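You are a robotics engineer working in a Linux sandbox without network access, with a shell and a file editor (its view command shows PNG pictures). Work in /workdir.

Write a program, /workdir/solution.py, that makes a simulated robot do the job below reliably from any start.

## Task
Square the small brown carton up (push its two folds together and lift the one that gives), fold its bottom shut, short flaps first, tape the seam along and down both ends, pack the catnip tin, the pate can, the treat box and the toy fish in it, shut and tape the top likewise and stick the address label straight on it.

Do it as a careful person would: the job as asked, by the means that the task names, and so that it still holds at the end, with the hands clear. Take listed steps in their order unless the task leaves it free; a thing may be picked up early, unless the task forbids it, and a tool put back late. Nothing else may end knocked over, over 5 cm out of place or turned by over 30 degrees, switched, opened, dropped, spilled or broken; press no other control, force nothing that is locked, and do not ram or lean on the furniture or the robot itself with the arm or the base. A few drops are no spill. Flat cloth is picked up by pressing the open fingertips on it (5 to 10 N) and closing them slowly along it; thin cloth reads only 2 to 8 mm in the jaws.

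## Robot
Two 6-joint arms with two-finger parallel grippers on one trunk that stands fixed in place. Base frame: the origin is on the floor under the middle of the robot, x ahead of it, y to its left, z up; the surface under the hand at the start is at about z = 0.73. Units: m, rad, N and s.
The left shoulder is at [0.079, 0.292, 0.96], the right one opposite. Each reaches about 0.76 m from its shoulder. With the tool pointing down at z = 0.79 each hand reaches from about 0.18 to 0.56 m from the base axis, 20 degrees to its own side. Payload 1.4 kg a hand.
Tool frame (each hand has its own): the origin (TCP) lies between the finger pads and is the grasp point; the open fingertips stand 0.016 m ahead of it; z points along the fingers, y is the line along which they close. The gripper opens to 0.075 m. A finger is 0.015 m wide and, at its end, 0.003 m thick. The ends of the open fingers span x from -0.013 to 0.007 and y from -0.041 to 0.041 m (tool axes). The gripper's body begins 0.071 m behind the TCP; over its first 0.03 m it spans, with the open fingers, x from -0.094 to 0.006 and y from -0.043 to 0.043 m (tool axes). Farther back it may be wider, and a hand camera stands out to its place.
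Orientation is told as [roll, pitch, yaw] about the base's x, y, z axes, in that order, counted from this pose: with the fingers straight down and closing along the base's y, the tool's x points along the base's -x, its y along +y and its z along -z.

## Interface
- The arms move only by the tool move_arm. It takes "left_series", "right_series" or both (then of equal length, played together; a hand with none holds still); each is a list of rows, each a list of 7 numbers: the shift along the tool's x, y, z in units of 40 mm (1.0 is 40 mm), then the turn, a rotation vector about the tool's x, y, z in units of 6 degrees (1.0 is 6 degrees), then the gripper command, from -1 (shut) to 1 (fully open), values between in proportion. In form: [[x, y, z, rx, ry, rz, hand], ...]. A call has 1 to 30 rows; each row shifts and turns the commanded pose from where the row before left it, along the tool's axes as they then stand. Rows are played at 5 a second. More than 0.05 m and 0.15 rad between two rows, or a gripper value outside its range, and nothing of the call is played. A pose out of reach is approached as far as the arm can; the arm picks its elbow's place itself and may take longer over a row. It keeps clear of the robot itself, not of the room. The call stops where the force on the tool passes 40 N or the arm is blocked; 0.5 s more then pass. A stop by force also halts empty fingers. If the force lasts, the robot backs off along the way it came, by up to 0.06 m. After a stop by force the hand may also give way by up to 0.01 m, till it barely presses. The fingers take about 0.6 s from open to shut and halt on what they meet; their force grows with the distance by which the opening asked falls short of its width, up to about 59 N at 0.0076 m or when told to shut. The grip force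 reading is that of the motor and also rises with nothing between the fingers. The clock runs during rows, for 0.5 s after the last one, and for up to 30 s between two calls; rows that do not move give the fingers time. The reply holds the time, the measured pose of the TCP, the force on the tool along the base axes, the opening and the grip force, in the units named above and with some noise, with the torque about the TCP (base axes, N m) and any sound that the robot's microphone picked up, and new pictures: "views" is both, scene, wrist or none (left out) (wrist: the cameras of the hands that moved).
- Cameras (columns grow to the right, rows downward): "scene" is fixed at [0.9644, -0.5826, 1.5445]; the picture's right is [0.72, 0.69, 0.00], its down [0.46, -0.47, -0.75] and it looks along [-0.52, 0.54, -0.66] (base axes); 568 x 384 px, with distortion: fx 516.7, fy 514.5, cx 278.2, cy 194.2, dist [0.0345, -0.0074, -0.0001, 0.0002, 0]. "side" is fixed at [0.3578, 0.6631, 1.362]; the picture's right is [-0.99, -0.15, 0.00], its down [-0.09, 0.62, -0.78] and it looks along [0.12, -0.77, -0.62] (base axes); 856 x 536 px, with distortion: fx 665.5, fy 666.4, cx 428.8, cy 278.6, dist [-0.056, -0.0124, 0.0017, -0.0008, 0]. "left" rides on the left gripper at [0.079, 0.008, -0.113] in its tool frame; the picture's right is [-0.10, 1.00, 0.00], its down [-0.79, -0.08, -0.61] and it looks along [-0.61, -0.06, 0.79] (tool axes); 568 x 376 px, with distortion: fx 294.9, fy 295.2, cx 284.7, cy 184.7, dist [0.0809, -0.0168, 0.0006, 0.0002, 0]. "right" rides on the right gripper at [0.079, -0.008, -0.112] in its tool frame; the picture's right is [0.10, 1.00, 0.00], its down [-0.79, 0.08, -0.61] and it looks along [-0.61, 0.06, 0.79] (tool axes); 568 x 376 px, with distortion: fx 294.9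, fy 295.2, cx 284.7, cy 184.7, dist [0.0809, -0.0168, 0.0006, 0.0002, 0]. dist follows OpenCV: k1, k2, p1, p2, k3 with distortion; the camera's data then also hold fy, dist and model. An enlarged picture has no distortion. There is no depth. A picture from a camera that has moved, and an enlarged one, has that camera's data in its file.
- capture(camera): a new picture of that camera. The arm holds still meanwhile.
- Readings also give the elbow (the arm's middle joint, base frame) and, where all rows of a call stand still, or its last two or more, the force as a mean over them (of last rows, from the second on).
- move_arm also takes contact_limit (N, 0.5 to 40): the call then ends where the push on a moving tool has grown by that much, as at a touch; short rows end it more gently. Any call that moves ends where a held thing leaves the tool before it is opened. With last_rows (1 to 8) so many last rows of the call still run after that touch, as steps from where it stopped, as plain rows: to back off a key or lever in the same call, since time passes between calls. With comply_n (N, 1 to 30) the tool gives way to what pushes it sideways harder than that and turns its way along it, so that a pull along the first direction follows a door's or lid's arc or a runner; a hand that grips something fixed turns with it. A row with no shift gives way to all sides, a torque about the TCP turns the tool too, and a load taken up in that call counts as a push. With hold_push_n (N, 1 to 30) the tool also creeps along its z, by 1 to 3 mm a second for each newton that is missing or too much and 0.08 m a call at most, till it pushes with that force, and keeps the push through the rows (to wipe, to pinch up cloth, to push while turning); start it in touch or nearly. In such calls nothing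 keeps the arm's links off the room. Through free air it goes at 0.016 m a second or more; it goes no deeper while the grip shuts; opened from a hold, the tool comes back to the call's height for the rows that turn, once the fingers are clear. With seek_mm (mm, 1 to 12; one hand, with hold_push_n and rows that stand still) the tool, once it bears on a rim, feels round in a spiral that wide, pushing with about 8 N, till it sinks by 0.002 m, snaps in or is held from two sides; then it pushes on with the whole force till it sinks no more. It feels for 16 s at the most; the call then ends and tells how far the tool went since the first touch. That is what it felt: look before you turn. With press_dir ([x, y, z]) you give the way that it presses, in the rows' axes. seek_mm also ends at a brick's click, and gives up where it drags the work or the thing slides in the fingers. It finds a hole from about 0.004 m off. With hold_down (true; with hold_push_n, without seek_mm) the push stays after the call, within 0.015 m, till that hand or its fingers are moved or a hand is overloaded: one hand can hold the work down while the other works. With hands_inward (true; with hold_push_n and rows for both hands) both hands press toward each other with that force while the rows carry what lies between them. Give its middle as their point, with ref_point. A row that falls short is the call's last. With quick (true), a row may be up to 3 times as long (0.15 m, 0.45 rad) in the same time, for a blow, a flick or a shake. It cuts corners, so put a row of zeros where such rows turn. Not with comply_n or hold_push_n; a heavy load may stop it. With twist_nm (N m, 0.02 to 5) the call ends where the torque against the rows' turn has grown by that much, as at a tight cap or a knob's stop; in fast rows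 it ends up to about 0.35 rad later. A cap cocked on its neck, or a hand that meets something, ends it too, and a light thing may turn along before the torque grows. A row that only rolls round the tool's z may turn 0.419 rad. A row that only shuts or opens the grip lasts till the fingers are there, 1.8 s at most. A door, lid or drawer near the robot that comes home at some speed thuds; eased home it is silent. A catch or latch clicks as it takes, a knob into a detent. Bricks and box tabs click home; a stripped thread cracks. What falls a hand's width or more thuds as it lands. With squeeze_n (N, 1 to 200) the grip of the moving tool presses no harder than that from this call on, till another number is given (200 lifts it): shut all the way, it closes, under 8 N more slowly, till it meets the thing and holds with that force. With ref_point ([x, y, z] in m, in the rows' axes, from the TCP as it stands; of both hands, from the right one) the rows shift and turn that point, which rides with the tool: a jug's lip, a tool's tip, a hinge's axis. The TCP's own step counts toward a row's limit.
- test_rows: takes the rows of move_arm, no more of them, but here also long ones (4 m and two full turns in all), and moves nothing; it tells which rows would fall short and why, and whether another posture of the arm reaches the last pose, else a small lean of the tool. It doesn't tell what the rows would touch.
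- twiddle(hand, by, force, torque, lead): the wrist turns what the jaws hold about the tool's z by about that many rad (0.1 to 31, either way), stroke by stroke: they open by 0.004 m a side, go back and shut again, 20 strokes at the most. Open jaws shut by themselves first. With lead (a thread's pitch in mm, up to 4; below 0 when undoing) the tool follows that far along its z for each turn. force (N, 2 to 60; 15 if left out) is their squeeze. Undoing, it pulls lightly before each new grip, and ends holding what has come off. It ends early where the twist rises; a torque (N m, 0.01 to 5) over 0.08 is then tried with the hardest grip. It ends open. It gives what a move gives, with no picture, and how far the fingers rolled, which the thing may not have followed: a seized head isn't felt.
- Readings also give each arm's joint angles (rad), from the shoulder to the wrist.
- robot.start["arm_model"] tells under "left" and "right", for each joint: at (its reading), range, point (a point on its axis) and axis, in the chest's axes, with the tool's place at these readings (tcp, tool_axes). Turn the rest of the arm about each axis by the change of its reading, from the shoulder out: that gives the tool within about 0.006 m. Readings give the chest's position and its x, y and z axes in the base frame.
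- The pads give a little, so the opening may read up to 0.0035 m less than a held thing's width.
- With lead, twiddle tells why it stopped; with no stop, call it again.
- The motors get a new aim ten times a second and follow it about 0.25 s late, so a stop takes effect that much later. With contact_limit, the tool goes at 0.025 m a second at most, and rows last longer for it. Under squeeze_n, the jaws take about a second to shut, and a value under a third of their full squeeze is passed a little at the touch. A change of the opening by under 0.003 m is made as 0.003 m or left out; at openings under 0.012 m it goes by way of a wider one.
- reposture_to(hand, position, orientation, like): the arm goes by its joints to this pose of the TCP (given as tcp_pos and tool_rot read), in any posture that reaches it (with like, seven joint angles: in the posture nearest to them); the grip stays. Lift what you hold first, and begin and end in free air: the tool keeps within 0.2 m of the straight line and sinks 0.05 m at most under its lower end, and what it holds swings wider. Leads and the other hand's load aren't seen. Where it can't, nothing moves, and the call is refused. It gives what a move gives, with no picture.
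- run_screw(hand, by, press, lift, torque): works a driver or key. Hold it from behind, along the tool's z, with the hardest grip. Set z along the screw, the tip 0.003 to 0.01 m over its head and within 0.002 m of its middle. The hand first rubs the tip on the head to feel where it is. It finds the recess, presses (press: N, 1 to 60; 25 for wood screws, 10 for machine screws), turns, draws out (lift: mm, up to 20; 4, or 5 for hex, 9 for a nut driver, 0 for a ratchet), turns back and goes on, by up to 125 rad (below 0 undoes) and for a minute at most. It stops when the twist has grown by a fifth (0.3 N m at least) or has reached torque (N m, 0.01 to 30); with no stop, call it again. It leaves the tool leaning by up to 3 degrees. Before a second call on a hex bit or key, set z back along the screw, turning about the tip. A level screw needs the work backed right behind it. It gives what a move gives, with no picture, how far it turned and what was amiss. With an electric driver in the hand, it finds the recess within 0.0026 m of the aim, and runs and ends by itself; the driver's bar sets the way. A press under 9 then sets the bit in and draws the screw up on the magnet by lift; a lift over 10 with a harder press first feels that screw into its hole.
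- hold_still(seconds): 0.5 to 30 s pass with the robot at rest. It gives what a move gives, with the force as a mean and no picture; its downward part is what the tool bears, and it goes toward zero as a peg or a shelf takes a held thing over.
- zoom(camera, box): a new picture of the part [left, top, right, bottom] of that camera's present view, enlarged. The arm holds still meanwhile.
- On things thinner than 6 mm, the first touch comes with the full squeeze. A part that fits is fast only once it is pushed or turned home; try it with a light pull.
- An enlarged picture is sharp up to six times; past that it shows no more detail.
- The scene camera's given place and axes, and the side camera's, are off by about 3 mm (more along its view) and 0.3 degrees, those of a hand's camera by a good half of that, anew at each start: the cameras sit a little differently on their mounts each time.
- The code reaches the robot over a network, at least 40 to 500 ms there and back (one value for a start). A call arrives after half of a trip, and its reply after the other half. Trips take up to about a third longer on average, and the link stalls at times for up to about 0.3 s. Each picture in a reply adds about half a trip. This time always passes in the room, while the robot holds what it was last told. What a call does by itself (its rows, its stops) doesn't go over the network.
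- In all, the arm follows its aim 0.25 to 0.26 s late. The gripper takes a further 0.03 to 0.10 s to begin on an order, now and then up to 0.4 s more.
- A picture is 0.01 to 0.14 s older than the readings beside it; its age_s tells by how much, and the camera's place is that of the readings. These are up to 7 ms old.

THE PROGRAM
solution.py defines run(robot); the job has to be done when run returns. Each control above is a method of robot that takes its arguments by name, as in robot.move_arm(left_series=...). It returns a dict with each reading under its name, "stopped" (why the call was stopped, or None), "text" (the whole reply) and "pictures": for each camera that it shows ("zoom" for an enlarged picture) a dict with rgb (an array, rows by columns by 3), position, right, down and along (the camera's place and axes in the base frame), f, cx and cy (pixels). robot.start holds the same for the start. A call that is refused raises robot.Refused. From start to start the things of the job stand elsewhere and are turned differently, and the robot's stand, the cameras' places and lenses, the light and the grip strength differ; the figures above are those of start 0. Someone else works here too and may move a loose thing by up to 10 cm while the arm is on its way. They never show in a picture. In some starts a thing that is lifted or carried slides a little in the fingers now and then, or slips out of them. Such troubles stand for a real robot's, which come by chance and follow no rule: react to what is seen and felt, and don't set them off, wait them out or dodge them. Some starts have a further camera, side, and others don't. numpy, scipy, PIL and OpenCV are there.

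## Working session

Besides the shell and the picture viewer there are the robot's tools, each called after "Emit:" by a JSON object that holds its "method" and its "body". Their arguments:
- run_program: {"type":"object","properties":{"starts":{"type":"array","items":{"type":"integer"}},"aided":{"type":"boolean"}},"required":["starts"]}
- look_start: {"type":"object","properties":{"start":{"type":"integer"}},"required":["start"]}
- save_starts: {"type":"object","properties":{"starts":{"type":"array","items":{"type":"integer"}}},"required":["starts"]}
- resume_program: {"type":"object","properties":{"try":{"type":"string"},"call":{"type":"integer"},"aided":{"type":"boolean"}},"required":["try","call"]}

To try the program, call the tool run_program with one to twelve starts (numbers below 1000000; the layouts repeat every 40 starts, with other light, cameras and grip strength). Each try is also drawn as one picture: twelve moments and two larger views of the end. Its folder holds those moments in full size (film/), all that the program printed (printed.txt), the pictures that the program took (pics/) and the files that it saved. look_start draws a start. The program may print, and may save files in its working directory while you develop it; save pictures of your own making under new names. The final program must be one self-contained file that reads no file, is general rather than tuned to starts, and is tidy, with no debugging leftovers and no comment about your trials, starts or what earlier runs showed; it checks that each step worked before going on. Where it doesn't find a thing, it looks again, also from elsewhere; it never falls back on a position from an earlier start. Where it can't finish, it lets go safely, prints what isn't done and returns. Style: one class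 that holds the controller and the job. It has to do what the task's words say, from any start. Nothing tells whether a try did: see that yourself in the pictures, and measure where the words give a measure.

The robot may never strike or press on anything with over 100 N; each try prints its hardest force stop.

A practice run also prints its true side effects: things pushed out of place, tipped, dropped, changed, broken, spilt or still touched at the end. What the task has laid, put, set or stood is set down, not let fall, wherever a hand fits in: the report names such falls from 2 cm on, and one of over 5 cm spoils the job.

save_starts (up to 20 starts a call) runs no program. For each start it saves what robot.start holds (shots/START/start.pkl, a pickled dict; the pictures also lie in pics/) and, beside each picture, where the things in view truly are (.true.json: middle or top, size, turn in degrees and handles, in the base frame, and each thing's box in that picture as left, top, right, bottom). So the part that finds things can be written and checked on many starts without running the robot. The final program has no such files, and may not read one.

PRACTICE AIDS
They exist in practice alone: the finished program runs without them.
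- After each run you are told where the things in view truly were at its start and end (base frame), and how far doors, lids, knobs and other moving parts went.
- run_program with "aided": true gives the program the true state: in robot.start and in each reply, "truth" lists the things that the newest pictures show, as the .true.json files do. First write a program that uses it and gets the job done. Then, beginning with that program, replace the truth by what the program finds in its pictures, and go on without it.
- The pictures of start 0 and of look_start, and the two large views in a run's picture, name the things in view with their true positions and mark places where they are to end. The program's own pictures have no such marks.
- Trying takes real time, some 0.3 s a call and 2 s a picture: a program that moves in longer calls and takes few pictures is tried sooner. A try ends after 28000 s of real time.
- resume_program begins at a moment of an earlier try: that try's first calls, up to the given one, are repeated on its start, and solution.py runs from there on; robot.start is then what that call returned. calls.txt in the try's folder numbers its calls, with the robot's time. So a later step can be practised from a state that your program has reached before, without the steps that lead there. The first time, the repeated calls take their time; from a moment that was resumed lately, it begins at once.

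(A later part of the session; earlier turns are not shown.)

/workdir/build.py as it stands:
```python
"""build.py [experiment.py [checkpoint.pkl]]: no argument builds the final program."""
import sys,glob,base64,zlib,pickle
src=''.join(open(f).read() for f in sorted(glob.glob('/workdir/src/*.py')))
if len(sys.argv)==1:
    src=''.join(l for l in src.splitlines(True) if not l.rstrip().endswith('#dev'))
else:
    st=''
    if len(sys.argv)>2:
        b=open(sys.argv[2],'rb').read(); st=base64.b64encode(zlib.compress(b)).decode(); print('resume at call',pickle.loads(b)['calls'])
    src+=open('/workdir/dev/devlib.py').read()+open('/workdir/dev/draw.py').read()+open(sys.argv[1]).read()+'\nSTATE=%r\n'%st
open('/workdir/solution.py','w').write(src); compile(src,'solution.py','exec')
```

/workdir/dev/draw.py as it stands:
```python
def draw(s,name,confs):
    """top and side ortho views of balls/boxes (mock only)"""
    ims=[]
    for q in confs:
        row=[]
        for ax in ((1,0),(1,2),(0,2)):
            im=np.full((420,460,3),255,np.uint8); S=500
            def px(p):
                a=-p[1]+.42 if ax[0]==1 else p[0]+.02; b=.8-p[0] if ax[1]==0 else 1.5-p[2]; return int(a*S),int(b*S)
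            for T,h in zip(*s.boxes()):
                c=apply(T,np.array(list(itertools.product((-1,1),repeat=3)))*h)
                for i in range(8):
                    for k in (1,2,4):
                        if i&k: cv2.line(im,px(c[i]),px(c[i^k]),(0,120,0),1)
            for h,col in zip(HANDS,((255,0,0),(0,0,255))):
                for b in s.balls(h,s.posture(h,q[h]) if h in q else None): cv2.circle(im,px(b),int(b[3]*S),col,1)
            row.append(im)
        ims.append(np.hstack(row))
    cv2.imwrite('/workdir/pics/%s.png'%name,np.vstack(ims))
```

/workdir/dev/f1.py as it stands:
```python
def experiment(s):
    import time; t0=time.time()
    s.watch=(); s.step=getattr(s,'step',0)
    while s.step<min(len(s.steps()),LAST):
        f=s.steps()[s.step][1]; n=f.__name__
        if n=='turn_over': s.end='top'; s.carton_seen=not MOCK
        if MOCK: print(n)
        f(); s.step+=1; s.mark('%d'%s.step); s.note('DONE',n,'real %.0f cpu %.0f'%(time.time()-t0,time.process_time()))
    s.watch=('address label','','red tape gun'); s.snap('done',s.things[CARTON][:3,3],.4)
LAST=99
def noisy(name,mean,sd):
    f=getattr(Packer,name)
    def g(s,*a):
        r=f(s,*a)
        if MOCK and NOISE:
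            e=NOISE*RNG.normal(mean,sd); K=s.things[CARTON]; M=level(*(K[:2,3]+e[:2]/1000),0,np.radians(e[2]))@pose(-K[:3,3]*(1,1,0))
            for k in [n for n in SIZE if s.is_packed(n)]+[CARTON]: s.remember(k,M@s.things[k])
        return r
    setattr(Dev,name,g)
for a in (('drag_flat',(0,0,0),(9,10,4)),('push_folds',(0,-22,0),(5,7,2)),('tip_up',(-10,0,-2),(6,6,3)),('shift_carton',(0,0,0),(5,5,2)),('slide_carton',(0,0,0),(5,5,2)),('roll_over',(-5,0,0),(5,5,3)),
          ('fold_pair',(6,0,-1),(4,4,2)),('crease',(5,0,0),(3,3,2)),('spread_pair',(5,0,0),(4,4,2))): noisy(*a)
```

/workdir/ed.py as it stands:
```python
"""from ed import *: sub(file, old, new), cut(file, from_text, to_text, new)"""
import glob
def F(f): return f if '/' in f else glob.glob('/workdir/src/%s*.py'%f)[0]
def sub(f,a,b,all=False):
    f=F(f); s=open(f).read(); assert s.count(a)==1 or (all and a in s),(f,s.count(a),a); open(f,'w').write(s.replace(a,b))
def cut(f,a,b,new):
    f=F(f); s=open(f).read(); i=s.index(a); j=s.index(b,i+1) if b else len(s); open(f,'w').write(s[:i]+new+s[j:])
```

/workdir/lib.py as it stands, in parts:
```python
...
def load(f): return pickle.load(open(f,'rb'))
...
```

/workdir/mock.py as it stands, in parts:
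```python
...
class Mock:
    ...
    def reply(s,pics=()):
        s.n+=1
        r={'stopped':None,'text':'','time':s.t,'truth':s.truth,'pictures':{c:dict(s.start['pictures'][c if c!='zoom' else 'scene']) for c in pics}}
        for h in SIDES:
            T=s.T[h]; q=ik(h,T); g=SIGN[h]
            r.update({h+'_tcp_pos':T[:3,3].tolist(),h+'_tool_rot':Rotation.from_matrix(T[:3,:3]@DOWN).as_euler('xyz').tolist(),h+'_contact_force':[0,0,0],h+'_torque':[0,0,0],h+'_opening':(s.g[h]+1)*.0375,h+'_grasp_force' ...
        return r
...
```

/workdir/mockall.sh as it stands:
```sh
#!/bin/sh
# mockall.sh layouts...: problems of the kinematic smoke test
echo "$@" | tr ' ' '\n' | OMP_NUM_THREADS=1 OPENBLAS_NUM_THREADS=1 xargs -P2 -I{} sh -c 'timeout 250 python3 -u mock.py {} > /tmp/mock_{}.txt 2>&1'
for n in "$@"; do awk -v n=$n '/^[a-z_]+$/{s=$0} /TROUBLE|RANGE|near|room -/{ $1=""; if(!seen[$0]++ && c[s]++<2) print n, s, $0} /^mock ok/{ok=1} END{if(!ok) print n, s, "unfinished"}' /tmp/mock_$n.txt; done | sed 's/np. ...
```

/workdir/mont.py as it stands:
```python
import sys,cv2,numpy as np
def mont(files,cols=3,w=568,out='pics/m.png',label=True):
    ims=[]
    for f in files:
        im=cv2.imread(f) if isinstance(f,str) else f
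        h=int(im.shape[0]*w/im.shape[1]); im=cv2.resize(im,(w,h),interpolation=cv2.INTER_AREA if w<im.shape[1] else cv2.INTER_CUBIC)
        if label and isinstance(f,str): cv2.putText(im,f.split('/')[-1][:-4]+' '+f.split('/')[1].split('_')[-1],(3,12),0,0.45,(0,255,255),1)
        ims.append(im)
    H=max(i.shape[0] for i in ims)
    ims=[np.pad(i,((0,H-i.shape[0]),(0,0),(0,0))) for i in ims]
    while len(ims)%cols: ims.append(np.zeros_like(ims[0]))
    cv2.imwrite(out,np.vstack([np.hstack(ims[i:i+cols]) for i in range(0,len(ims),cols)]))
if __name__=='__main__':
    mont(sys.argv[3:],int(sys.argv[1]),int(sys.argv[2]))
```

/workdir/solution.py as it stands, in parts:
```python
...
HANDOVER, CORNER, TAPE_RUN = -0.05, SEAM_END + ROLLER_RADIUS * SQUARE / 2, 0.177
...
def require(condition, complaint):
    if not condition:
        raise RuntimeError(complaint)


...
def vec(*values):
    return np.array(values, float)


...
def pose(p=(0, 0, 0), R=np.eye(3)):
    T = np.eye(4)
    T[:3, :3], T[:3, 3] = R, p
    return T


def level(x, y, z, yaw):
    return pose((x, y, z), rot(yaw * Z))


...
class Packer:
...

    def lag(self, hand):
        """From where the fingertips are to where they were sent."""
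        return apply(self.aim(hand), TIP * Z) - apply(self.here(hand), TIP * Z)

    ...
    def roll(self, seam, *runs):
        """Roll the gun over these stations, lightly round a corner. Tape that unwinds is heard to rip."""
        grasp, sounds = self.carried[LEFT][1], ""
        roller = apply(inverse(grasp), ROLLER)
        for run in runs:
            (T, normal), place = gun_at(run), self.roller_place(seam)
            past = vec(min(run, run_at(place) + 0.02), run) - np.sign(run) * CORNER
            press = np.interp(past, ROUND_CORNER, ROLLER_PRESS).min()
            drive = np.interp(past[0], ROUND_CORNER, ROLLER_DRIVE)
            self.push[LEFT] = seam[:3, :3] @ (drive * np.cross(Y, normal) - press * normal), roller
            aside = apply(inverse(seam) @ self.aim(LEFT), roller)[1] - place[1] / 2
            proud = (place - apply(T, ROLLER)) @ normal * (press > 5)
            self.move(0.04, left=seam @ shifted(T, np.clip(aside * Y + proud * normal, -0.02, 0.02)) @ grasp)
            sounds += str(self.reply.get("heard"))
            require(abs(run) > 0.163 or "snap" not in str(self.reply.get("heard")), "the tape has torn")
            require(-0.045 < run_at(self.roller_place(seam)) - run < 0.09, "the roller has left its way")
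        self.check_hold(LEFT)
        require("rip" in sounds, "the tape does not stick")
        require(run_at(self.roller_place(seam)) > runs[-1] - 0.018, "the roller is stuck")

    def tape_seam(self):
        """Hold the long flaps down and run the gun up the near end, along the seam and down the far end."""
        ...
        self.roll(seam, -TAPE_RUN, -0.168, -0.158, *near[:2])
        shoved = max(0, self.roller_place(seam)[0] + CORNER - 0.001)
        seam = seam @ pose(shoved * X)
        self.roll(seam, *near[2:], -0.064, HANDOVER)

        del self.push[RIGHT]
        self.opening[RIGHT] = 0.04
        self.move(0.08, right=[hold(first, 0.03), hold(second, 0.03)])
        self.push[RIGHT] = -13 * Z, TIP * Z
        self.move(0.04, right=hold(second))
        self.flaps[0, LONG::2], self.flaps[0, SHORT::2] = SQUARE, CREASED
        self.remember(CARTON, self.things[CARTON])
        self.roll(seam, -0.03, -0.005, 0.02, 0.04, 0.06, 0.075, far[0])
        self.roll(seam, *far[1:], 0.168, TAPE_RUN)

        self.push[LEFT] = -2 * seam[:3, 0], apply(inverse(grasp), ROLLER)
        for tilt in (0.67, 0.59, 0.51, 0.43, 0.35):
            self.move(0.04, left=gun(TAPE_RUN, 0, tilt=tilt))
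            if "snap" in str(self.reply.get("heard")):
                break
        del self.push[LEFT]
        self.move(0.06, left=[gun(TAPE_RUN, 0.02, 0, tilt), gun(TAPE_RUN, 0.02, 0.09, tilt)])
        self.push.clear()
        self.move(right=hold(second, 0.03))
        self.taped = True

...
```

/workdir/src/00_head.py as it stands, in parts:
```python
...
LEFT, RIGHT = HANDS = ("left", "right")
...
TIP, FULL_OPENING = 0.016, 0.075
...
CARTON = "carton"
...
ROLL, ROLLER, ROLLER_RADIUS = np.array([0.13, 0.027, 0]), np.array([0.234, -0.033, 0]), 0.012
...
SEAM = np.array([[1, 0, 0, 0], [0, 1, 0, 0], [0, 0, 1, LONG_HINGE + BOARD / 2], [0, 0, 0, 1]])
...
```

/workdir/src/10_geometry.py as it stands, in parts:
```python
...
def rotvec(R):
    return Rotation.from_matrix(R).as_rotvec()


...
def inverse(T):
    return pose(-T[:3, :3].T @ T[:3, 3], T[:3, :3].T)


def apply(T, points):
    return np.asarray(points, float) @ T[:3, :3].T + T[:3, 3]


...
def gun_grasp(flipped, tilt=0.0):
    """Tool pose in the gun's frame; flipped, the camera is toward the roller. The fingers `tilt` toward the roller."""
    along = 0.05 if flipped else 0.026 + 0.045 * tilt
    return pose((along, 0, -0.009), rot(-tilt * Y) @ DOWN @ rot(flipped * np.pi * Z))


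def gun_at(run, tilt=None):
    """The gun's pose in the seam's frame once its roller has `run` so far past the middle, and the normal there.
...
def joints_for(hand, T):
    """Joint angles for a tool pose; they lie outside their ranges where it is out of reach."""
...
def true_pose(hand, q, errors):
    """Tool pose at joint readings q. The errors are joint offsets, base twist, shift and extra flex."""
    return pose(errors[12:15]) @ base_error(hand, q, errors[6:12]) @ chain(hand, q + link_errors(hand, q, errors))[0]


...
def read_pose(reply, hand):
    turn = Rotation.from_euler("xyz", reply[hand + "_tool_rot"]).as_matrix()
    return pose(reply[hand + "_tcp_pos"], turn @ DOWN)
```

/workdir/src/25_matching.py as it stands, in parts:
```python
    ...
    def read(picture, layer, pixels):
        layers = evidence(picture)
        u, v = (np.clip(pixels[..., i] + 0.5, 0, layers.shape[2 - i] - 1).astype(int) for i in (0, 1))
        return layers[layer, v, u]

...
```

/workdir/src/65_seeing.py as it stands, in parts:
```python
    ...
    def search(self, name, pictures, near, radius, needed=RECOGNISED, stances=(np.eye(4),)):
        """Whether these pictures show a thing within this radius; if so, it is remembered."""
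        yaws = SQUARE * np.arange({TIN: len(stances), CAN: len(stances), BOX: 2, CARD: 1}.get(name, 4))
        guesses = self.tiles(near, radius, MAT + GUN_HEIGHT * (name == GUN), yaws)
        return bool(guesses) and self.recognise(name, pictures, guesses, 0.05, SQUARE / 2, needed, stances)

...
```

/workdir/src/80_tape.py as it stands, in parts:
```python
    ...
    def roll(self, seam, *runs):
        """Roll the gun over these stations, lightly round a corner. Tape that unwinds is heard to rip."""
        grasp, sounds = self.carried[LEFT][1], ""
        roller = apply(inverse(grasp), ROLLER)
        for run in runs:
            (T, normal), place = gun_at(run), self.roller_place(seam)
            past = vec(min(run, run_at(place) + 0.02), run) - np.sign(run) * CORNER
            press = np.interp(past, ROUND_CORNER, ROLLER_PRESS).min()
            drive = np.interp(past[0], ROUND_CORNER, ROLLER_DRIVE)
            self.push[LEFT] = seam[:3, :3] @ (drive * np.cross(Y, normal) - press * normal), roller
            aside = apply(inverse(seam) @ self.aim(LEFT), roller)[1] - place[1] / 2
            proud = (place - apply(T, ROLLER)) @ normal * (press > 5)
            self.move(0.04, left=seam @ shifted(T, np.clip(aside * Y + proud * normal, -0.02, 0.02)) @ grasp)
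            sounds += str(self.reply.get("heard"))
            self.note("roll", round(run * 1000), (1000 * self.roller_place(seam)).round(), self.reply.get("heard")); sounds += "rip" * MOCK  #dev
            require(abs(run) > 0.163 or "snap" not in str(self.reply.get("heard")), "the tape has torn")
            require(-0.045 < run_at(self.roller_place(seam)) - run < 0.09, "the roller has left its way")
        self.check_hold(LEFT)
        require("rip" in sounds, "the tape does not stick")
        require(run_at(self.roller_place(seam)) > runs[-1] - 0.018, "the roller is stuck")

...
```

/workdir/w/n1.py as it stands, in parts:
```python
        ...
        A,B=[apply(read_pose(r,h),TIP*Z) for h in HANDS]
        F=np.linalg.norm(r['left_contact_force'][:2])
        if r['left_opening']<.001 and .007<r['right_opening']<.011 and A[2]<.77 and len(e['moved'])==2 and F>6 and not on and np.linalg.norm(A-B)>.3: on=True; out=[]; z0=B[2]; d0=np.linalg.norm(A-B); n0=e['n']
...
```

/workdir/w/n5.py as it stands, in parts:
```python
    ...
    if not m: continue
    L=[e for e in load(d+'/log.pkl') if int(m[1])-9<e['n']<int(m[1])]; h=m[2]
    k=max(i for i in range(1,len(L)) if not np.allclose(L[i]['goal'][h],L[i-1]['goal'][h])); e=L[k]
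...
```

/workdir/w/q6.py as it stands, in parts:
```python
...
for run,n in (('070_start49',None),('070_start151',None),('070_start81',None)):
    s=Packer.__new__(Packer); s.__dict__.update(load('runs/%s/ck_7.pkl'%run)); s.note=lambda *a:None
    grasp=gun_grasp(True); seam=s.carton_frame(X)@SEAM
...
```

View /workdir/pics/m.png

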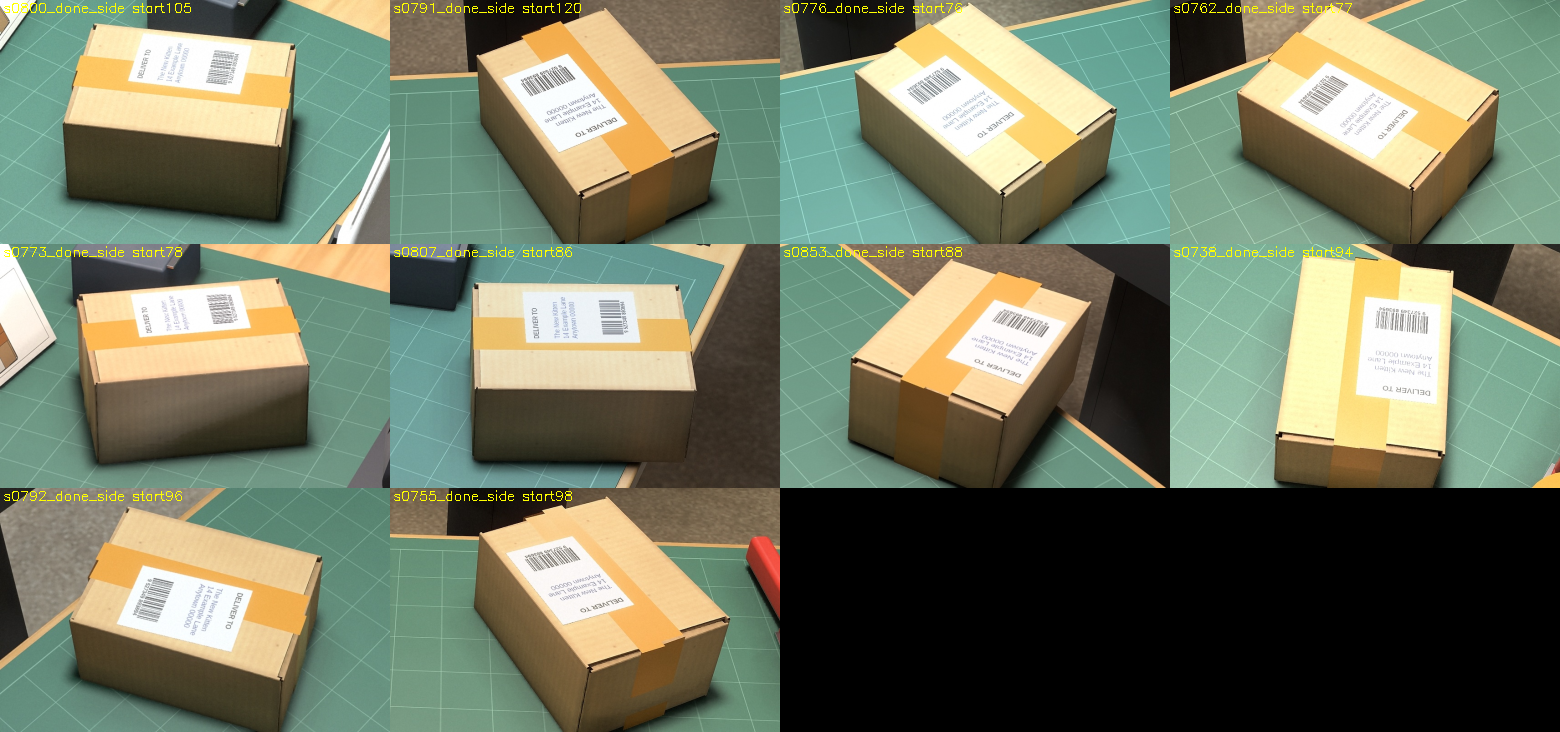

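```bash
cd /workdir && grep "roll \(-1[5-7]\|1[3-7]\)[0-9]\|cut\|TEXT\|see grip" runs/075_start98/notes.txt | cut -c1-150; cat w/m4.py w/m6.py
```

```text
[155 401s] TEXT stopped in row 1 (left hand): the force on the tool passed its limit at 40 N (the readings are from after the stop); the commanded pos
[186 493s] TEXT stopped in row 2 (left hand): the held thing left the tool; the commanded pose is now the measured one
[188 496s] TEXT stopped in row 2 (right hand): the held thing left the tool; the commanded pose is now the measured one
[278 758s] see grip 0.54 0
[295 794s] roll -177 [-121.    3.  -52.] rip
[296 796s] roll -168 [-119.    2.  -47.] None
[297 797s] roll -158 [-120.    2.  -38.] rip
[319 836s] roll 138 [122.  -1. -11.] None
[320 838s] roll 146 [116.   1. -17.] rip
[321 839s] roll 158 [114.   3. -28.] None
[322 841s] roll 168 [115.   3. -36.] None
[323 843s] roll 177 [115.   1. -46.] None
[326 848s] TEXT heard: snap
[326 848s] cut 0.51 snap
[359 948s] TEXT stopped in row 4 (left hand): the held thing left the tool; the commanded pose is now the measured one
[565 1548s] TEXT stopped in row 2 (left hand): the held thing left the tool; the commanded pose is now the measured one
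[567 1551s] TEXT stopped in row 2 (right hand): the held thing left the tool; the commanded pose is now the measured one
[630 1740s] see grip 0.49 1
[646 1776s] roll -177 [-119.    3.  -53.] rip
[647 1777s] roll -168 [-119.    1.  -42.] None
[648 1779s] roll -158 [-119.   -0.  -34.] rip
[670 1818s] roll 138 [123.  -1. -11.] None
[671 1820s] roll 146 [123.  -1. -17.] rip
[672 1821s] roll 158 [123.  -1. -28.] rip
[673 1822s] roll 168 [123.  -0. -36.] None
[674 1824s] roll 177 [123.  -0. -44.] rip
[675 1827s] TEXT heard: snap
[675 1827s] cut 0.67 snap
import sys,glob,re
K=int(sys.argv[2]) if len(sys.argv)>2 else 10; K0=int(sys.argv[3]) if len(sys.argv)>3 else 0
for f in sorted(glob.glob('runs/%s_start*/notes.txt'%sys.argv[1])):
    cur=[]; hd=''
    def fl():
        if cur: print(f.split('start')[1][:-10].rjust(3),hd,' '.join(cur[K0:K])); cur.clear()
    for l in open(f):
        m=re.search(r'roll (-?\d+) \[\s*(\S+)\.\s+(\S+)\.\s+(\S+)\.\] (.*)',l)
        if m: cur.append('%s,%s,%s%s'%(m[2],m[3],m[4],{'None':'','rip':'r'}.get(m[5],'<'+m[5]+'>')))
        elif 'see grip' in l: fl(); hd=' '.join(l.split()[-2:])
        elif 'grip true' in l: hd+=' t'+re.sub(r'\s+','',l.split('true')[1].split('seen')[0]).replace('.',',')
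        elif 'TROUBLE' in l and cur: cur.append('TROUBLE'); fl()
        elif ' cut ' in l: cur.append(l.split('] ')[1].strip())
    fl()
"""far end walls of the finished carton, rectified from the fixed cameras"""
from lib import *
ims=[]
for d in sorted(glob.glob('/workdir/runs/%s_start*'%sys.argv[1])):
    if not os.path.exists(d+'/ck_15.pkl'): continue
    S=load(d+'/ck_15.pkl')['things'][CARTON]@SEAM
    P=[loadpng(f) for f in sorted(glob.glob(d+'/pics/*_zoom.png'))[-2:]]; o=apply(S,SEAM_END*X)
    p=max(P,key=lambda p:unit(p['pose'][:3,3]-o)@S[:3,0])
    im=plane_view(p,o,S[:3,1],Z,(-.08,.08,-.12,.03),.0005,0); cv2.putText(im,d[-7:],(3,14),0,.5,(255,255,255)); ims.append(cv2.convertScaleAbs(im,alpha=150/np.median(im[100:200,:,2])))
ims+=[ims[0]*0]*(-len(ims)%5); cv2.imwrite('pics/m.png',np.vstack([np.hstack(ims[i:i+5]) for i in range(0,len(ims),5)]))
```

View /workdir/runs/075_start98/s0755_done_side.jpg

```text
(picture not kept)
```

```bash
cd /workdir && cat > w/m7.py <<'EOF'
import sys,glob,re,collections
near=collections.defaultdict(list); far=collections.defaultdict(list)
for f in sorted(sum((glob.glob('runs/%s_start*/notes.txt'%r) for r in sys.argv[1:]),[])):
    cur=[]; k=0
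    for l in open(f):
        m=re.search(r'roll (-?\d+) \[\s*(\S+)\.\s+(\S+)\.\s+(\S+)\.\] (.*)',l)
        if m:
            if m[1]=='-177': cur=[]
            cur.append((int(m[1]),int(m[2]),int(m[3]),int(m[4]),{'None':'.','rip':'r'}.get(m[5],'S')))
        elif ' cut ' in l:
            tag=f.split('/')[1].replace('_start',':')+'bt'[min(k,1)]; k+=1
            near[''.join(c[4] for c in cur if c[0]<=-135)].append(tag)
            far[''.join(c[4] for c in cur if c[0]>=135)].append((tag,[c[1] for c in cur if c[0]>=135],cur[-1][3],l.split('cut')[1].strip()))
for k,v in sorted(near.items(),key=lambda x:-len(x[1])): print('near',k,len(v),v if len(v)<4 else '')
for k,v in sorted(far.items(),key=lambda x:-len(x[1])): print('far',k,len(v),v if len(v)<3 or k.endswith('..') else '')
EOF
python3 w/m7.py 069 070 071 073 075 | cut -c1-700; cat w/m5.py
```

```text
near r.r.. 26 
near r.r.r 23 
near .rr.r 11 
near rr.r. 9 
near rr... 6 
near rr..r 5 
near .rr.. 4 
near .r..r 4 
near .r.r. 3 ['069:30b', '069:36b', '069:38b']
near r..r. 3 ['069:32t', '070:119t', '075:96t']
near .r... 2 ['069:38t', '073:69t']
near ..r.r 2 ['069:79b', '075:77t']
near rS... 2 ['070:49t', '073:175t']
near rSr.r 2 ['071:121t', '071:48t']
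near r...r 1 ['069:24t']
near SS..r 1 ['069:63t']
near ..r.. 1 ['070:101b']
near rS.r. 1 ['070:101t']
near r.rr. 1 ['070:119b']
near SSr.r 1 ['071:84t']
near ..rr. 1 ['075:77b']
far .rr.r 63 
far .r..r 29 
far .rr.. 5 [('069:28b', [124, 120, 118, 119, 119], -46, '0.67 snap'), ('069:34b', [122, 118, 117, 118, 118], -48, '0.51 snap'), ('069:37b', [121, 119, 117, 117, 117], -46, '0.59 snap'), ('070:101b', [122, 119, 116, 117, 117], -46, '0.43 snap'), ('070:106t', [122, 124, 124, 124, 124], -43, '0.67 rip, snap')]
far .r.r. 5 
far .r... 2 [('069:32b', [123, 119, 116, 117, 117], -48, '0.67 snap'), ('075:98b', [122, 116, 114, 115, 115], -46, '0.51 snap')]
far r.r.. 2 [('071:87b', [118, 116, 114, 114, 115], -49, '0.59 snap'), ('073:70b', [118, 119, 118, 118, 118], -43, '0.67 rip, snap')]
far r.... 1 [('069:61b', [119, 115, 116, 115, 116], -44, '0.51 snap')]
far r.r.r 1 [('070:49b', [122, 120, 120, 120, 121], -47, '0.67 snap')]
far rr..r 1 [('073:175b', [118, 119, 119, 119, 119], -46, '0.59 snap')]
"""end walls of the upturned, taped carton, rectified"""
from lib import *
import json
ims=[]
for d in sorted(glob.glob('/workdir/runs/%s_start*'%sys.argv[1])):
    if not os.path.exists(d+'/ck_8.pkl'): continue
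    ck=load(d+'/ck_8.pkl'); K=ck['things'][CARTON]; S=K@SEAM
    r=[r for r in load(d+'/data.pkl') if r['kind']=='carton' and r['n']<=ck['calls']][-1]
    p=r['pics'][1]; p['rgb']=cv2.imread(d+'/w_%s_%d.jpg'%p['id'])[:,:,::-1].copy()
    im=plane_view(p,apply(S,-SEAM_END*X),-S[:3,1],Z,(-.06,.06,-.11,.02),.0005); cv2.putText(im,d[-7:],(3,14),0,.5,(255,255,255)); ims.append(cv2.convertScaleAbs(im,alpha=1.3))
ims+=[ims[0]*0]*(-len(ims)%5); cv2.imwrite('pics/m.png',np.vstack([np.hstack(ims[i:i+5]) for i in range(0,len(ims),5)]))
```

```bash
cd /workdir && sed "s#sorted(glob.glob('/workdir/runs/%s_start\*'%sys.argv\[1\]))#['/workdir/runs/'+a.replace(':','_start') for a in sys.argv[1:]]#" w/m6.py > w/m8.py && python3 - <<'EOF'
import re
t=open('/workdir/w/m7.py').read().replace("v if len(v)<3 or k.endswith('..') else ''","[x[0] for x in v][:12]"); exec(t.replace('sys.argv[1:]',"'069 070 071 073 075'.split()").replace("print('near'","(lambda *a:0)('near'"))
EOF
./r w/m8.py 069:34 069:37 070:101 069:32 075:98 071:87 073:70 073:175 070:49 075:76
```

```text
far .rr.r 63 ['069:30t', '069:32t', '069:34t', '069:36b', '069:36t', '069:37t', '069:60b', '069:60t', '069:63b', '070:106b', '070:106t', '070:106t']
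far .r..r 29 ['069:24b', '069:24t', '069:30b', '069:38b', '069:38t', '069:63t', '070:135b', '070:57t', '070:68t', '071:108t', '071:121t', '071:159b']
far .rr.. 5 ['069:28b', '069:34b', '069:37b', '070:101b', '070:106t']
far .r.r. 5 ['069:79b', '070:101t', '071:48t', '075:78t', '075:94t']
far .r... 2 ['069:32b', '075:98b']
far r.r.. 2 ['071:87b', '073:70b']
far r.... 1 ['069:61b']
far r.r.r 1 ['070:49b']
far rr..r 1 ['073:175b']
```

View /workdir/pics/m.png

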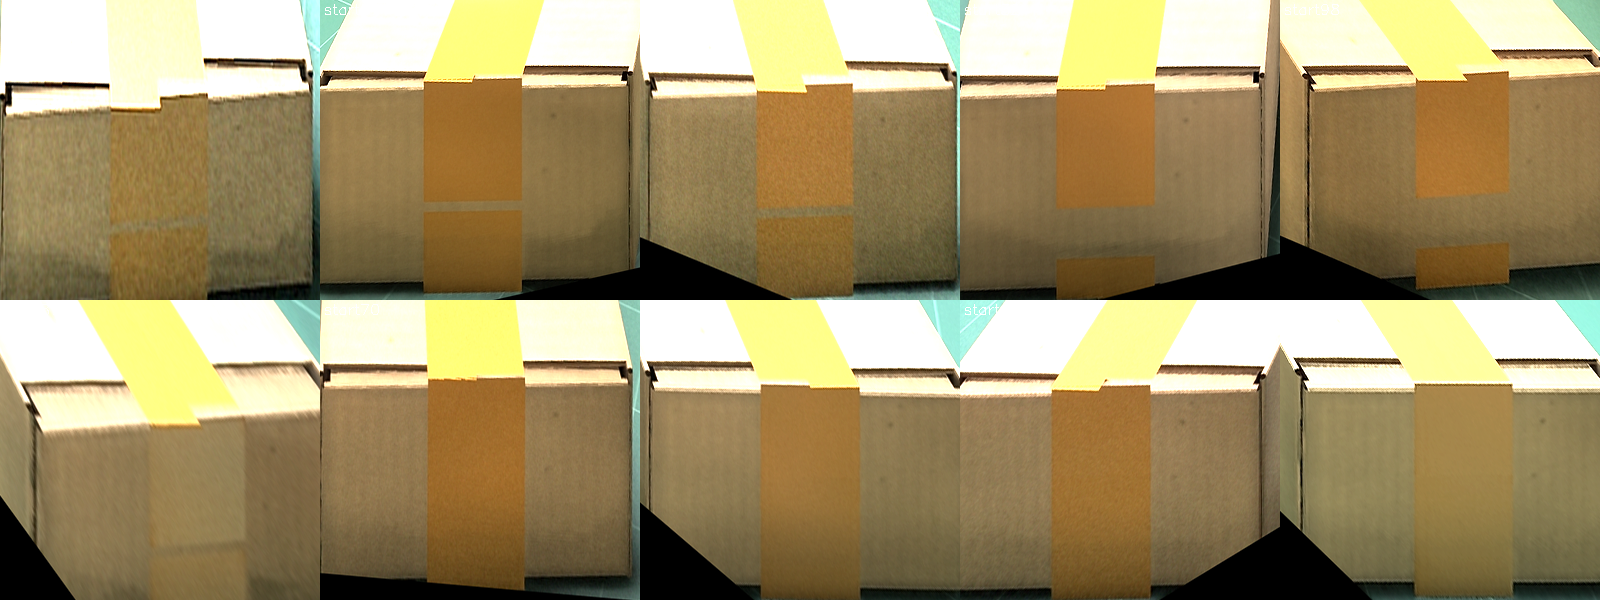

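```bash
cd /workdir && cat > w/m9.py <<'EOF'
"""far wall of the bottom pass: roller, gun attitude, forces, holding hand"""
from lib import *
for a in sys.argv[1:]:
    d='/workdir/runs/'+a.replace(':','_start'); ck=load(d+'/ck_7.pkl'); L={e['n']:e for e in load(d+'/log.pkl')}; N=[]
    for l in open(d+'/notes.txt'):
        m=re.match(r'\[(\d+) .*roll (-?\d+) \[.*\] (.*)',l)
        if m and int(m[2])>=100: N.append((int(m[1]),int(m[2]),m[3]))
        if ' cut ' in l: break
    S=[r for r in load(d+'/data.pkl') if r['n']<N[0][0]][-1]['state']['things'][CARTON]@SEAM; I=inverse(S); print(a)
    for n,run,h in N[-7:]:
        r=L[n]['r']; T={k:I@true_pose(k,joints_for(k,read_pose(r,k)),ck['errors'][k]) for k in HANDS}; G=T[LEFT]@inverse(gun_grasp(True)); ref=gun_at(run/1000)[0]
        C=I@true_pose(LEFT,joints_for(LEFT,L[n]['cmd'][LEFT]),ck['errors'][LEFT])@inverse(gun_grasp(True))
        print('  ',run,h[:3],'roller',(1000*apply(G,ROLLER)).round(),'cmd %.0f'%(1000*(apply(C,ROLLER)-apply(G,ROLLER))[0]),'att',np.degrees(rotvec(G[:3,:3]@ref[:3,:3].T)).round(),'F',(I[:3,:3]@r['left_contact_force']).round(1),'hold',(1000*apply(T[RIGHT],TIP*Z)).round())
EOF
./r w/m9.py 075:98 069:32 069:61 070:101 075:76 075:94 073:69 | sed 's/  */ /g; s/\. / /g; s/\.\]/]/g'
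```

```text
075:98
 110 Non roller [118 -0 8] cmd -0 att [-0 -3 0] F [-5.4 2.9 -3.9] hold [-18 -64 -3]
 126 Non roller [124 0 -4] cmd 0 att [ 0 -1 0] F [-6.6 3.3 -4.5] hold [-18 -64 -3]
 138 Non roller [120 1 -11] cmd -24 att [ 0 -1 -0] F [ 1.5 0.3 -2.6] hold [-18 -64 -3]
 146 rip roller [112 3 -15] cmd -45 att [ 0 1 -1] F [ 4.8 0.1 -2.2] hold [-19 -62 -3]
 158 Non roller [109 4 -26] cmd -48 att [ 0 1 -1] F [ 8.4 -1.8 -3.7] hold [-19 -60 -3]
 168 Non roller [108 3 -34] cmd -54 att [ 0 0 -1] F [ 5.9 1.3 -1.3] hold [-19 -60 -3]
 177 Non roller [108 1 -44] cmd -53 att [ 0 1 -1] F [ 4.6 2.1 -2.7] hold [-19 -60 -3]
069:32
 110 Non roller [128 12 9] cmd 1 att [-0 -2 4] F [-6.3 2.2 -4.8] hold [ 4 -60 -1]
 126 Non roller [136 15 -5] cmd -2 att [ 0 -1 4] F [-6.1 3.2 -4.5] hold [ 4 -59 -1]
 138 Non roller [133 14 -17] cmd -25 att [ 0 -1 3] F [ 2.4 -0.8 -2.2] hold [ 4 -59 -1]
 146 rip roller [126 16 -18] cmd -48 att [0 1 3] F [ 3.3 0.8 -3.7] hold [ 5 -58 -1]
 158 Non roller [122 17 -25] cmd -49 att [0 1 3] F [ 4.4 1 -2 ] hold [ 6 -56 -1]
 168 Non roller [122 14 -36] cmd -55 att [-0 1 3] F [ 5.7 2.5 -2.9] hold [ 6 -56 -1]
 177 Non roller [122 13 -47] cmd -54 att [-0 1 3] F [ 5.8 0.8 -3.6] hold [ 6 -56 -1]
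069:61
 110 Non roller [118 -0 7] cmd -0 att [-0 -2 0] F [-6.1 1.7 -5.4] hold [-10 -62 -1]
 126 Non roller [125 -1 -5] cmd -0 att [ 0 -1 0] F [-5.8 2 -4.6] hold [-10 -62 -1]
 138 rip roller [118 2 -11] cmd -22 att [ 0 -0 -1] F [ 2 -0.8 -2.1] hold [-10 -62 -1]
 146 Non roller [111 4 -15] cmd -48 att [ 0 1 -1] F [ 5.9 0.8 -1.7] hold [ -8 -62 -1]
 158 Non roller [110 1 -28] cmd -53 att [ 0 2 -0] F [ 5.4 1.5 -2.6] hold [ -7 -62 -1]
 168 Non roller [110 0 -34] cmd -53 att [ 0 2 -0] F [ 5.6 0.8 -1.7] hold [ -7 -62 -1]
 177 Non roller [110 0 -43] cmd -53 att [ 0 1 -0] F [ 4.5 0.7 -1.7] hold [ -7 -62 -1]
070:101
 110 Non roller [118 -1 9] cmd 1 att [-0 -2 0] F [-5.7 1.9 -3.9] hold [-15 -65 -2]
 126 Non roller [125 1 -7] cmd 3 att [ 0 -0 0] F [-5.8 2 -4.2] hold [-15 -65 -2]
 138 Non roller [121 2 -12] cmd -25 att [ 0 0 -1] F [ 1.9 -0.4 -2.3] hold [-15 -65 -2]
 146 rip roller [116 3 -16] cmd -50 att [ 0 2 -1] F [ 4.3 -0.6 -2.2] hold [-15 -65 -2]
 158 rip roller [113 4 -25] cmd -49 att [ 0 2 -1] F [ 4.3 -0.7 -2.6] hold [-15 -63 -2]
 168 Non roller [112 3 -35] cmd -54 att [ 0 2 -1] F [ 4.9 0.5 -2.6] hold [-15 -63 -2]
 177 Non roller [112 0 -44] cmd -54 att [ 0 2 -1] F [ 5.3 1.2 -1.7] hold [-15 -63 -2]
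075:76
 110 Non roller [117 -0 8] cmd 0 att [-0 -2 0] F [-6.3 1 -4.8] hold [ -8 -65 -1]
 126 Non roller [126 -1 -6] cmd -0 att [-0 -1 0] F [-5.8 3 -4.2] hold [ -8 -65 -1]
 138 Non roller [117 4 -10] cmd -20 att [ 0 0 -1] F [ 1.4 -0.2 -2.6] hold [ -8 -65 -1]
 146 rip roller [114 4 -16] cmd -52 att [ 0 1 -2] F [ 5.3 0.9 -1.8] hold [ -8 -65 -1]
 158 rip roller [114 2 -26] cmd -52 att [ 0 1 -1] F [ 4 0.9 -2.7] hold [ -8 -65 -1]
 168 Non roller [114 1 -35] cmd -52 att [ 0 1 -1] F [ 5.3 0.6 -2.2] hold [ -8 -65 -1]
 177 rip roller [114 1 -44] cmd -53 att [ 0 1 -1] F [ 4.1 -0.2 -2.2] hold [ -8 -65 -1]
075:94
 110 Non roller [119 1 7] cmd -2 att [-0 -2 1] F [-5.4 2.2 -5 ] hold [-16 -65 -3]
 126 Non roller [124 1 -9] cmd 0 att [ 0 -1 -0] F [-7.3 2.1 -4.7] hold [-16 -65 -3]
 138 Non roller [115 3 -14] cmd -18 att [ 0 0 -1] F [ 1.6 0.3 -1.5] hold [-16 -65 -3]
 146 rip roller [113 3 -20] cmd -51 att [ 0 0 -1] F [ 9.2 -0.3 -2.9] hold [-16 -65 -3]
 158 rip roller [112 2 -29] cmd -51 att [-0 1 -1] F [ 4.9 1.4 -1.8] hold [-16 -65 -3]
 168 Non roller [112 0 -39] cmd -52 att [-0 1 -1] F [ 4.3 1.2 -1.9] hold [-16 -65 -3]
 177 rip roller [112 -1 -46] cmd -52 att [ 0 1 -0] F [ 3.6 0.6 -2.1] hold [-16 -65 -3]
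073:69
 110 Non roller [119 0 9] cmd 0 att [-0 -2 0] F [-4.9 2.3 -3.9] hold [-17 -65 -3]
 126 Non roller [125 -0 -6] cmd 3 att [ 0 -1 0] F [-5.7 2.7 -4.8] hold [-17 -65 -3]
 138 Non roller [121 1 -14] cmd -23 att [ 0 -0 -1] F [ 2.8 -0.6 -2.2] hold [-17 -65 -3]
 146 rip roller [119 2 -17] cmd -51 att [ 0 0 -1] F [ 4.9 -0.6 -2.4] hold [-17 -65 -3]
 158 rip roller [118 2 -28] cmd -51 att [ 0 1 -1] F [ 5 -0.7 -1.6] hold [-17 -65 -3]
 168 Non roller [118 2 -38] cmd -51 att [ 0 1 -0] F [ 4.8 -0.3 -2.1] hold [-17 -65 -3]
 177 rip roller [118 2 -46] cmd -52 att [ 0 1 -1] F [ 5.1 0.2 -2.1] hold [-17 -65 -3]
```

```bash
cd /workdir && cat > w/m10.py <<'EOF'
import sys,glob,re,numpy as np
O=[]
for f in sorted(sum((glob.glob('runs/%s_start*/notes.txt'%r) for r in sys.argv[1:]),[])):
    cur=[]; last=None; pend=None; hold=''
    for l in open(f):
        m=re.search(r'roll (-?\d+) \[\s*(\S+)\.\s+(\S+)\.\s+(\S+)\.\] (.*)',l); c=re.search(r'see carton \S+ \[\s*(\S+)\s+(\S+)\s+([\d.]+)\s*\] yaw (\S+)',l)
        if m:
            if m[1]=='-177': cur=[]
            cur.append((int(m[1]),int(m[2]),int(m[3]),int(m[4]),{'None':'.','rip':'r'}.get(m[5],'S')))
        elif 'pick tape' in l: hold=l[l.rindex('['):].strip()
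        elif ' cut ' in l: pend=last
        elif c:
            last=np.array([float(x) for x in c.groups()])
            if pend is not None:
                a=np.radians(pend[3]); d=1000*(last-pend)[:2]@np.array([[np.cos(a),-np.sin(a)],[np.sin(a),np.cos(a)]])
                O.append(('bt'[int(last[2]<.82)],last[3]-pend[3],''.join(c[4] for c in cur if c[0]>=135),f.split('/')[1].replace('_start',':'),d.round().astype(int).tolist(),hold,[c[1] for c in cur if c[0]>=135][1::3])); pend=None
B=sorted(o for o in O if o[0]=='b')
for o in B[-14:]: print(*o)
for k in 'bt': print(k,np.unique([o[1] for o in O if o[0]==k],return_counts=True))
print(np.unique([o[5] for o in B],return_counts=True))
EOF
python3 w/m10.py 069 070 071 073 075
```

```text
b 3.0 .rr.r 070:151 [-6, 6] [0, -0.06, 1.3, 0.95] [115, 115]
b 3.0 .rr.r 070:68 [-3, 8] [0, -0.06, 1.3, 0.95] [120, 119]
b 4.0 .r..r 075:88 [-7, 7] [0, -0.06, 1.3, 0.95] [117, 117]
b 4.0 .rr.. 069:28 [-4, 12] [0, -0.06, 1.3, 0.95] [120, 119]
b 4.0 .rr.. 069:34 [-7, 10] [0, -0.06, 1.3, 0.95] [118, 118]
b 4.0 .rr.. 069:37 [-5, 10] [0, -0.06, 1.3, 0.95] [119, 117]
b 4.0 .rr.. 070:101 [-4, 8] [0, -0.06, 1.3, 0.95] [119, 117]
b 4.0 .rr.r 069:63 [-5, 10] [0, -0.06, 1.3, 0.95] [120, 118]
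b 4.0 .rr.r 071:53 [-7, 5] [0, -0.06, 1.3, 0.95] [121, 118]
b 5.0 .rr.r 069:60 [-4, 9] [0, -0.06, 1.3, 0.95] [121, 119]
b 5.0 r.... 069:61 [-7, 9] [0, -0.06, 1.3, 0.95] [115, 116]
b 6.0 r.r.. 071:87 [-7, 9] [0, -0.06, 1.3, 0.95] [116, 115]
b 8.0 .r... 069:32 [-7, 13] [0, -0.06, 1.3, 0.95] [119, 117]
b 8.0 .r... 075:98 [-9, 14] [0, -0.06, 1.3, 0.95] [116, 115]
b (array([0., 1., 2., 3., 4., 5., 6., 8.]), array([11, 21, 12,  3,  7,  2,  1,  2]))
t (array([-1.,  0.,  1.,  2.]), array([ 4, 31, 13,  2]))
(array(['[0, -0.06, 1.3, 0.95]'], dtype='<U21'), array([59]))
```

```bash
cd /workdir && python3 - <<'EOF'
from ed import *
sub('80','''        """Roll the gun over these stations, lightly round a corner. Tape that unwinds is heard to rip."""
        grasp, sounds = self.carried[LEFT][1], ""
''','''        """Roll the gun over these stations, lightly round a corner. Gives the last at which tape was heard to unwind."""
        grasp, ripped = self.carried[LEFT][1], []
''')
sub('80','''            sounds += str(self.reply.get("heard"))
''','''            ripped += [run] * self.hears("rip")
''')
sub('80','sounds += "rip" * MOCK','ripped += [run] * MOCK')
sub('80','''or "snap" not in str(self.reply.get("heard")), "the tape''','''or not self.hears("snap"), "the tape''')
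sub('80','''        require("rip" in sounds, "the tape does not stick")
''','''        require(ripped, "the tape does not stick")
''')
sub('80','''"the roller is stuck")
''','''"the roller is stuck")
        return ripped[-1]
''')
sub('80','''            if "snap" in str(self.reply.get("heard")):
''','''            if self.hears("snap"):
''')
sub('80','''        self.roll(seam, *far[1:], 0.168, TAPE_RUN)
''','''        if self.roll(seam, *far[1:], 0.168, TAPE_RUN) < far[-1]:  # the carton has turned about the hand that holds it
            seam = seam @ level(*second[:2], 0, 0.1) @ pose(-vec(*second[:2], 0))
            self.roll(seam, far[-1], *far[-2:], 0.168, TAPE_RUN)
''')
sub('80','self.push[RIGHT] = -13 * Z, TIP * Z','self.push[RIGHT] = -16 * Z, TIP * Z')
sub('80','Gives the last at which tape was heard to unwind."""','Gives the last where tape was heard to unwind."""')
sub('50','''    def lag(self, hand):''','''    def hears(self, sound):
        return sound in str(self.reply.get("heard"))

    def lag(self, hand):''')
EOF
python3 build.py; awk 'length>120{print FILENAME": "FNR}' solution.py; python3 build.py dev/f1.py; sed -i 's/^LAST=99/LAST=8/; s/self.push\[RIGHT\] = -16 \* Z/self.push[RIGHT] = -11.5 * Z/' solution.py; sh mockall.sh 18
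```

```text
18 tape_end  travel left room -0.009578205718210948
```

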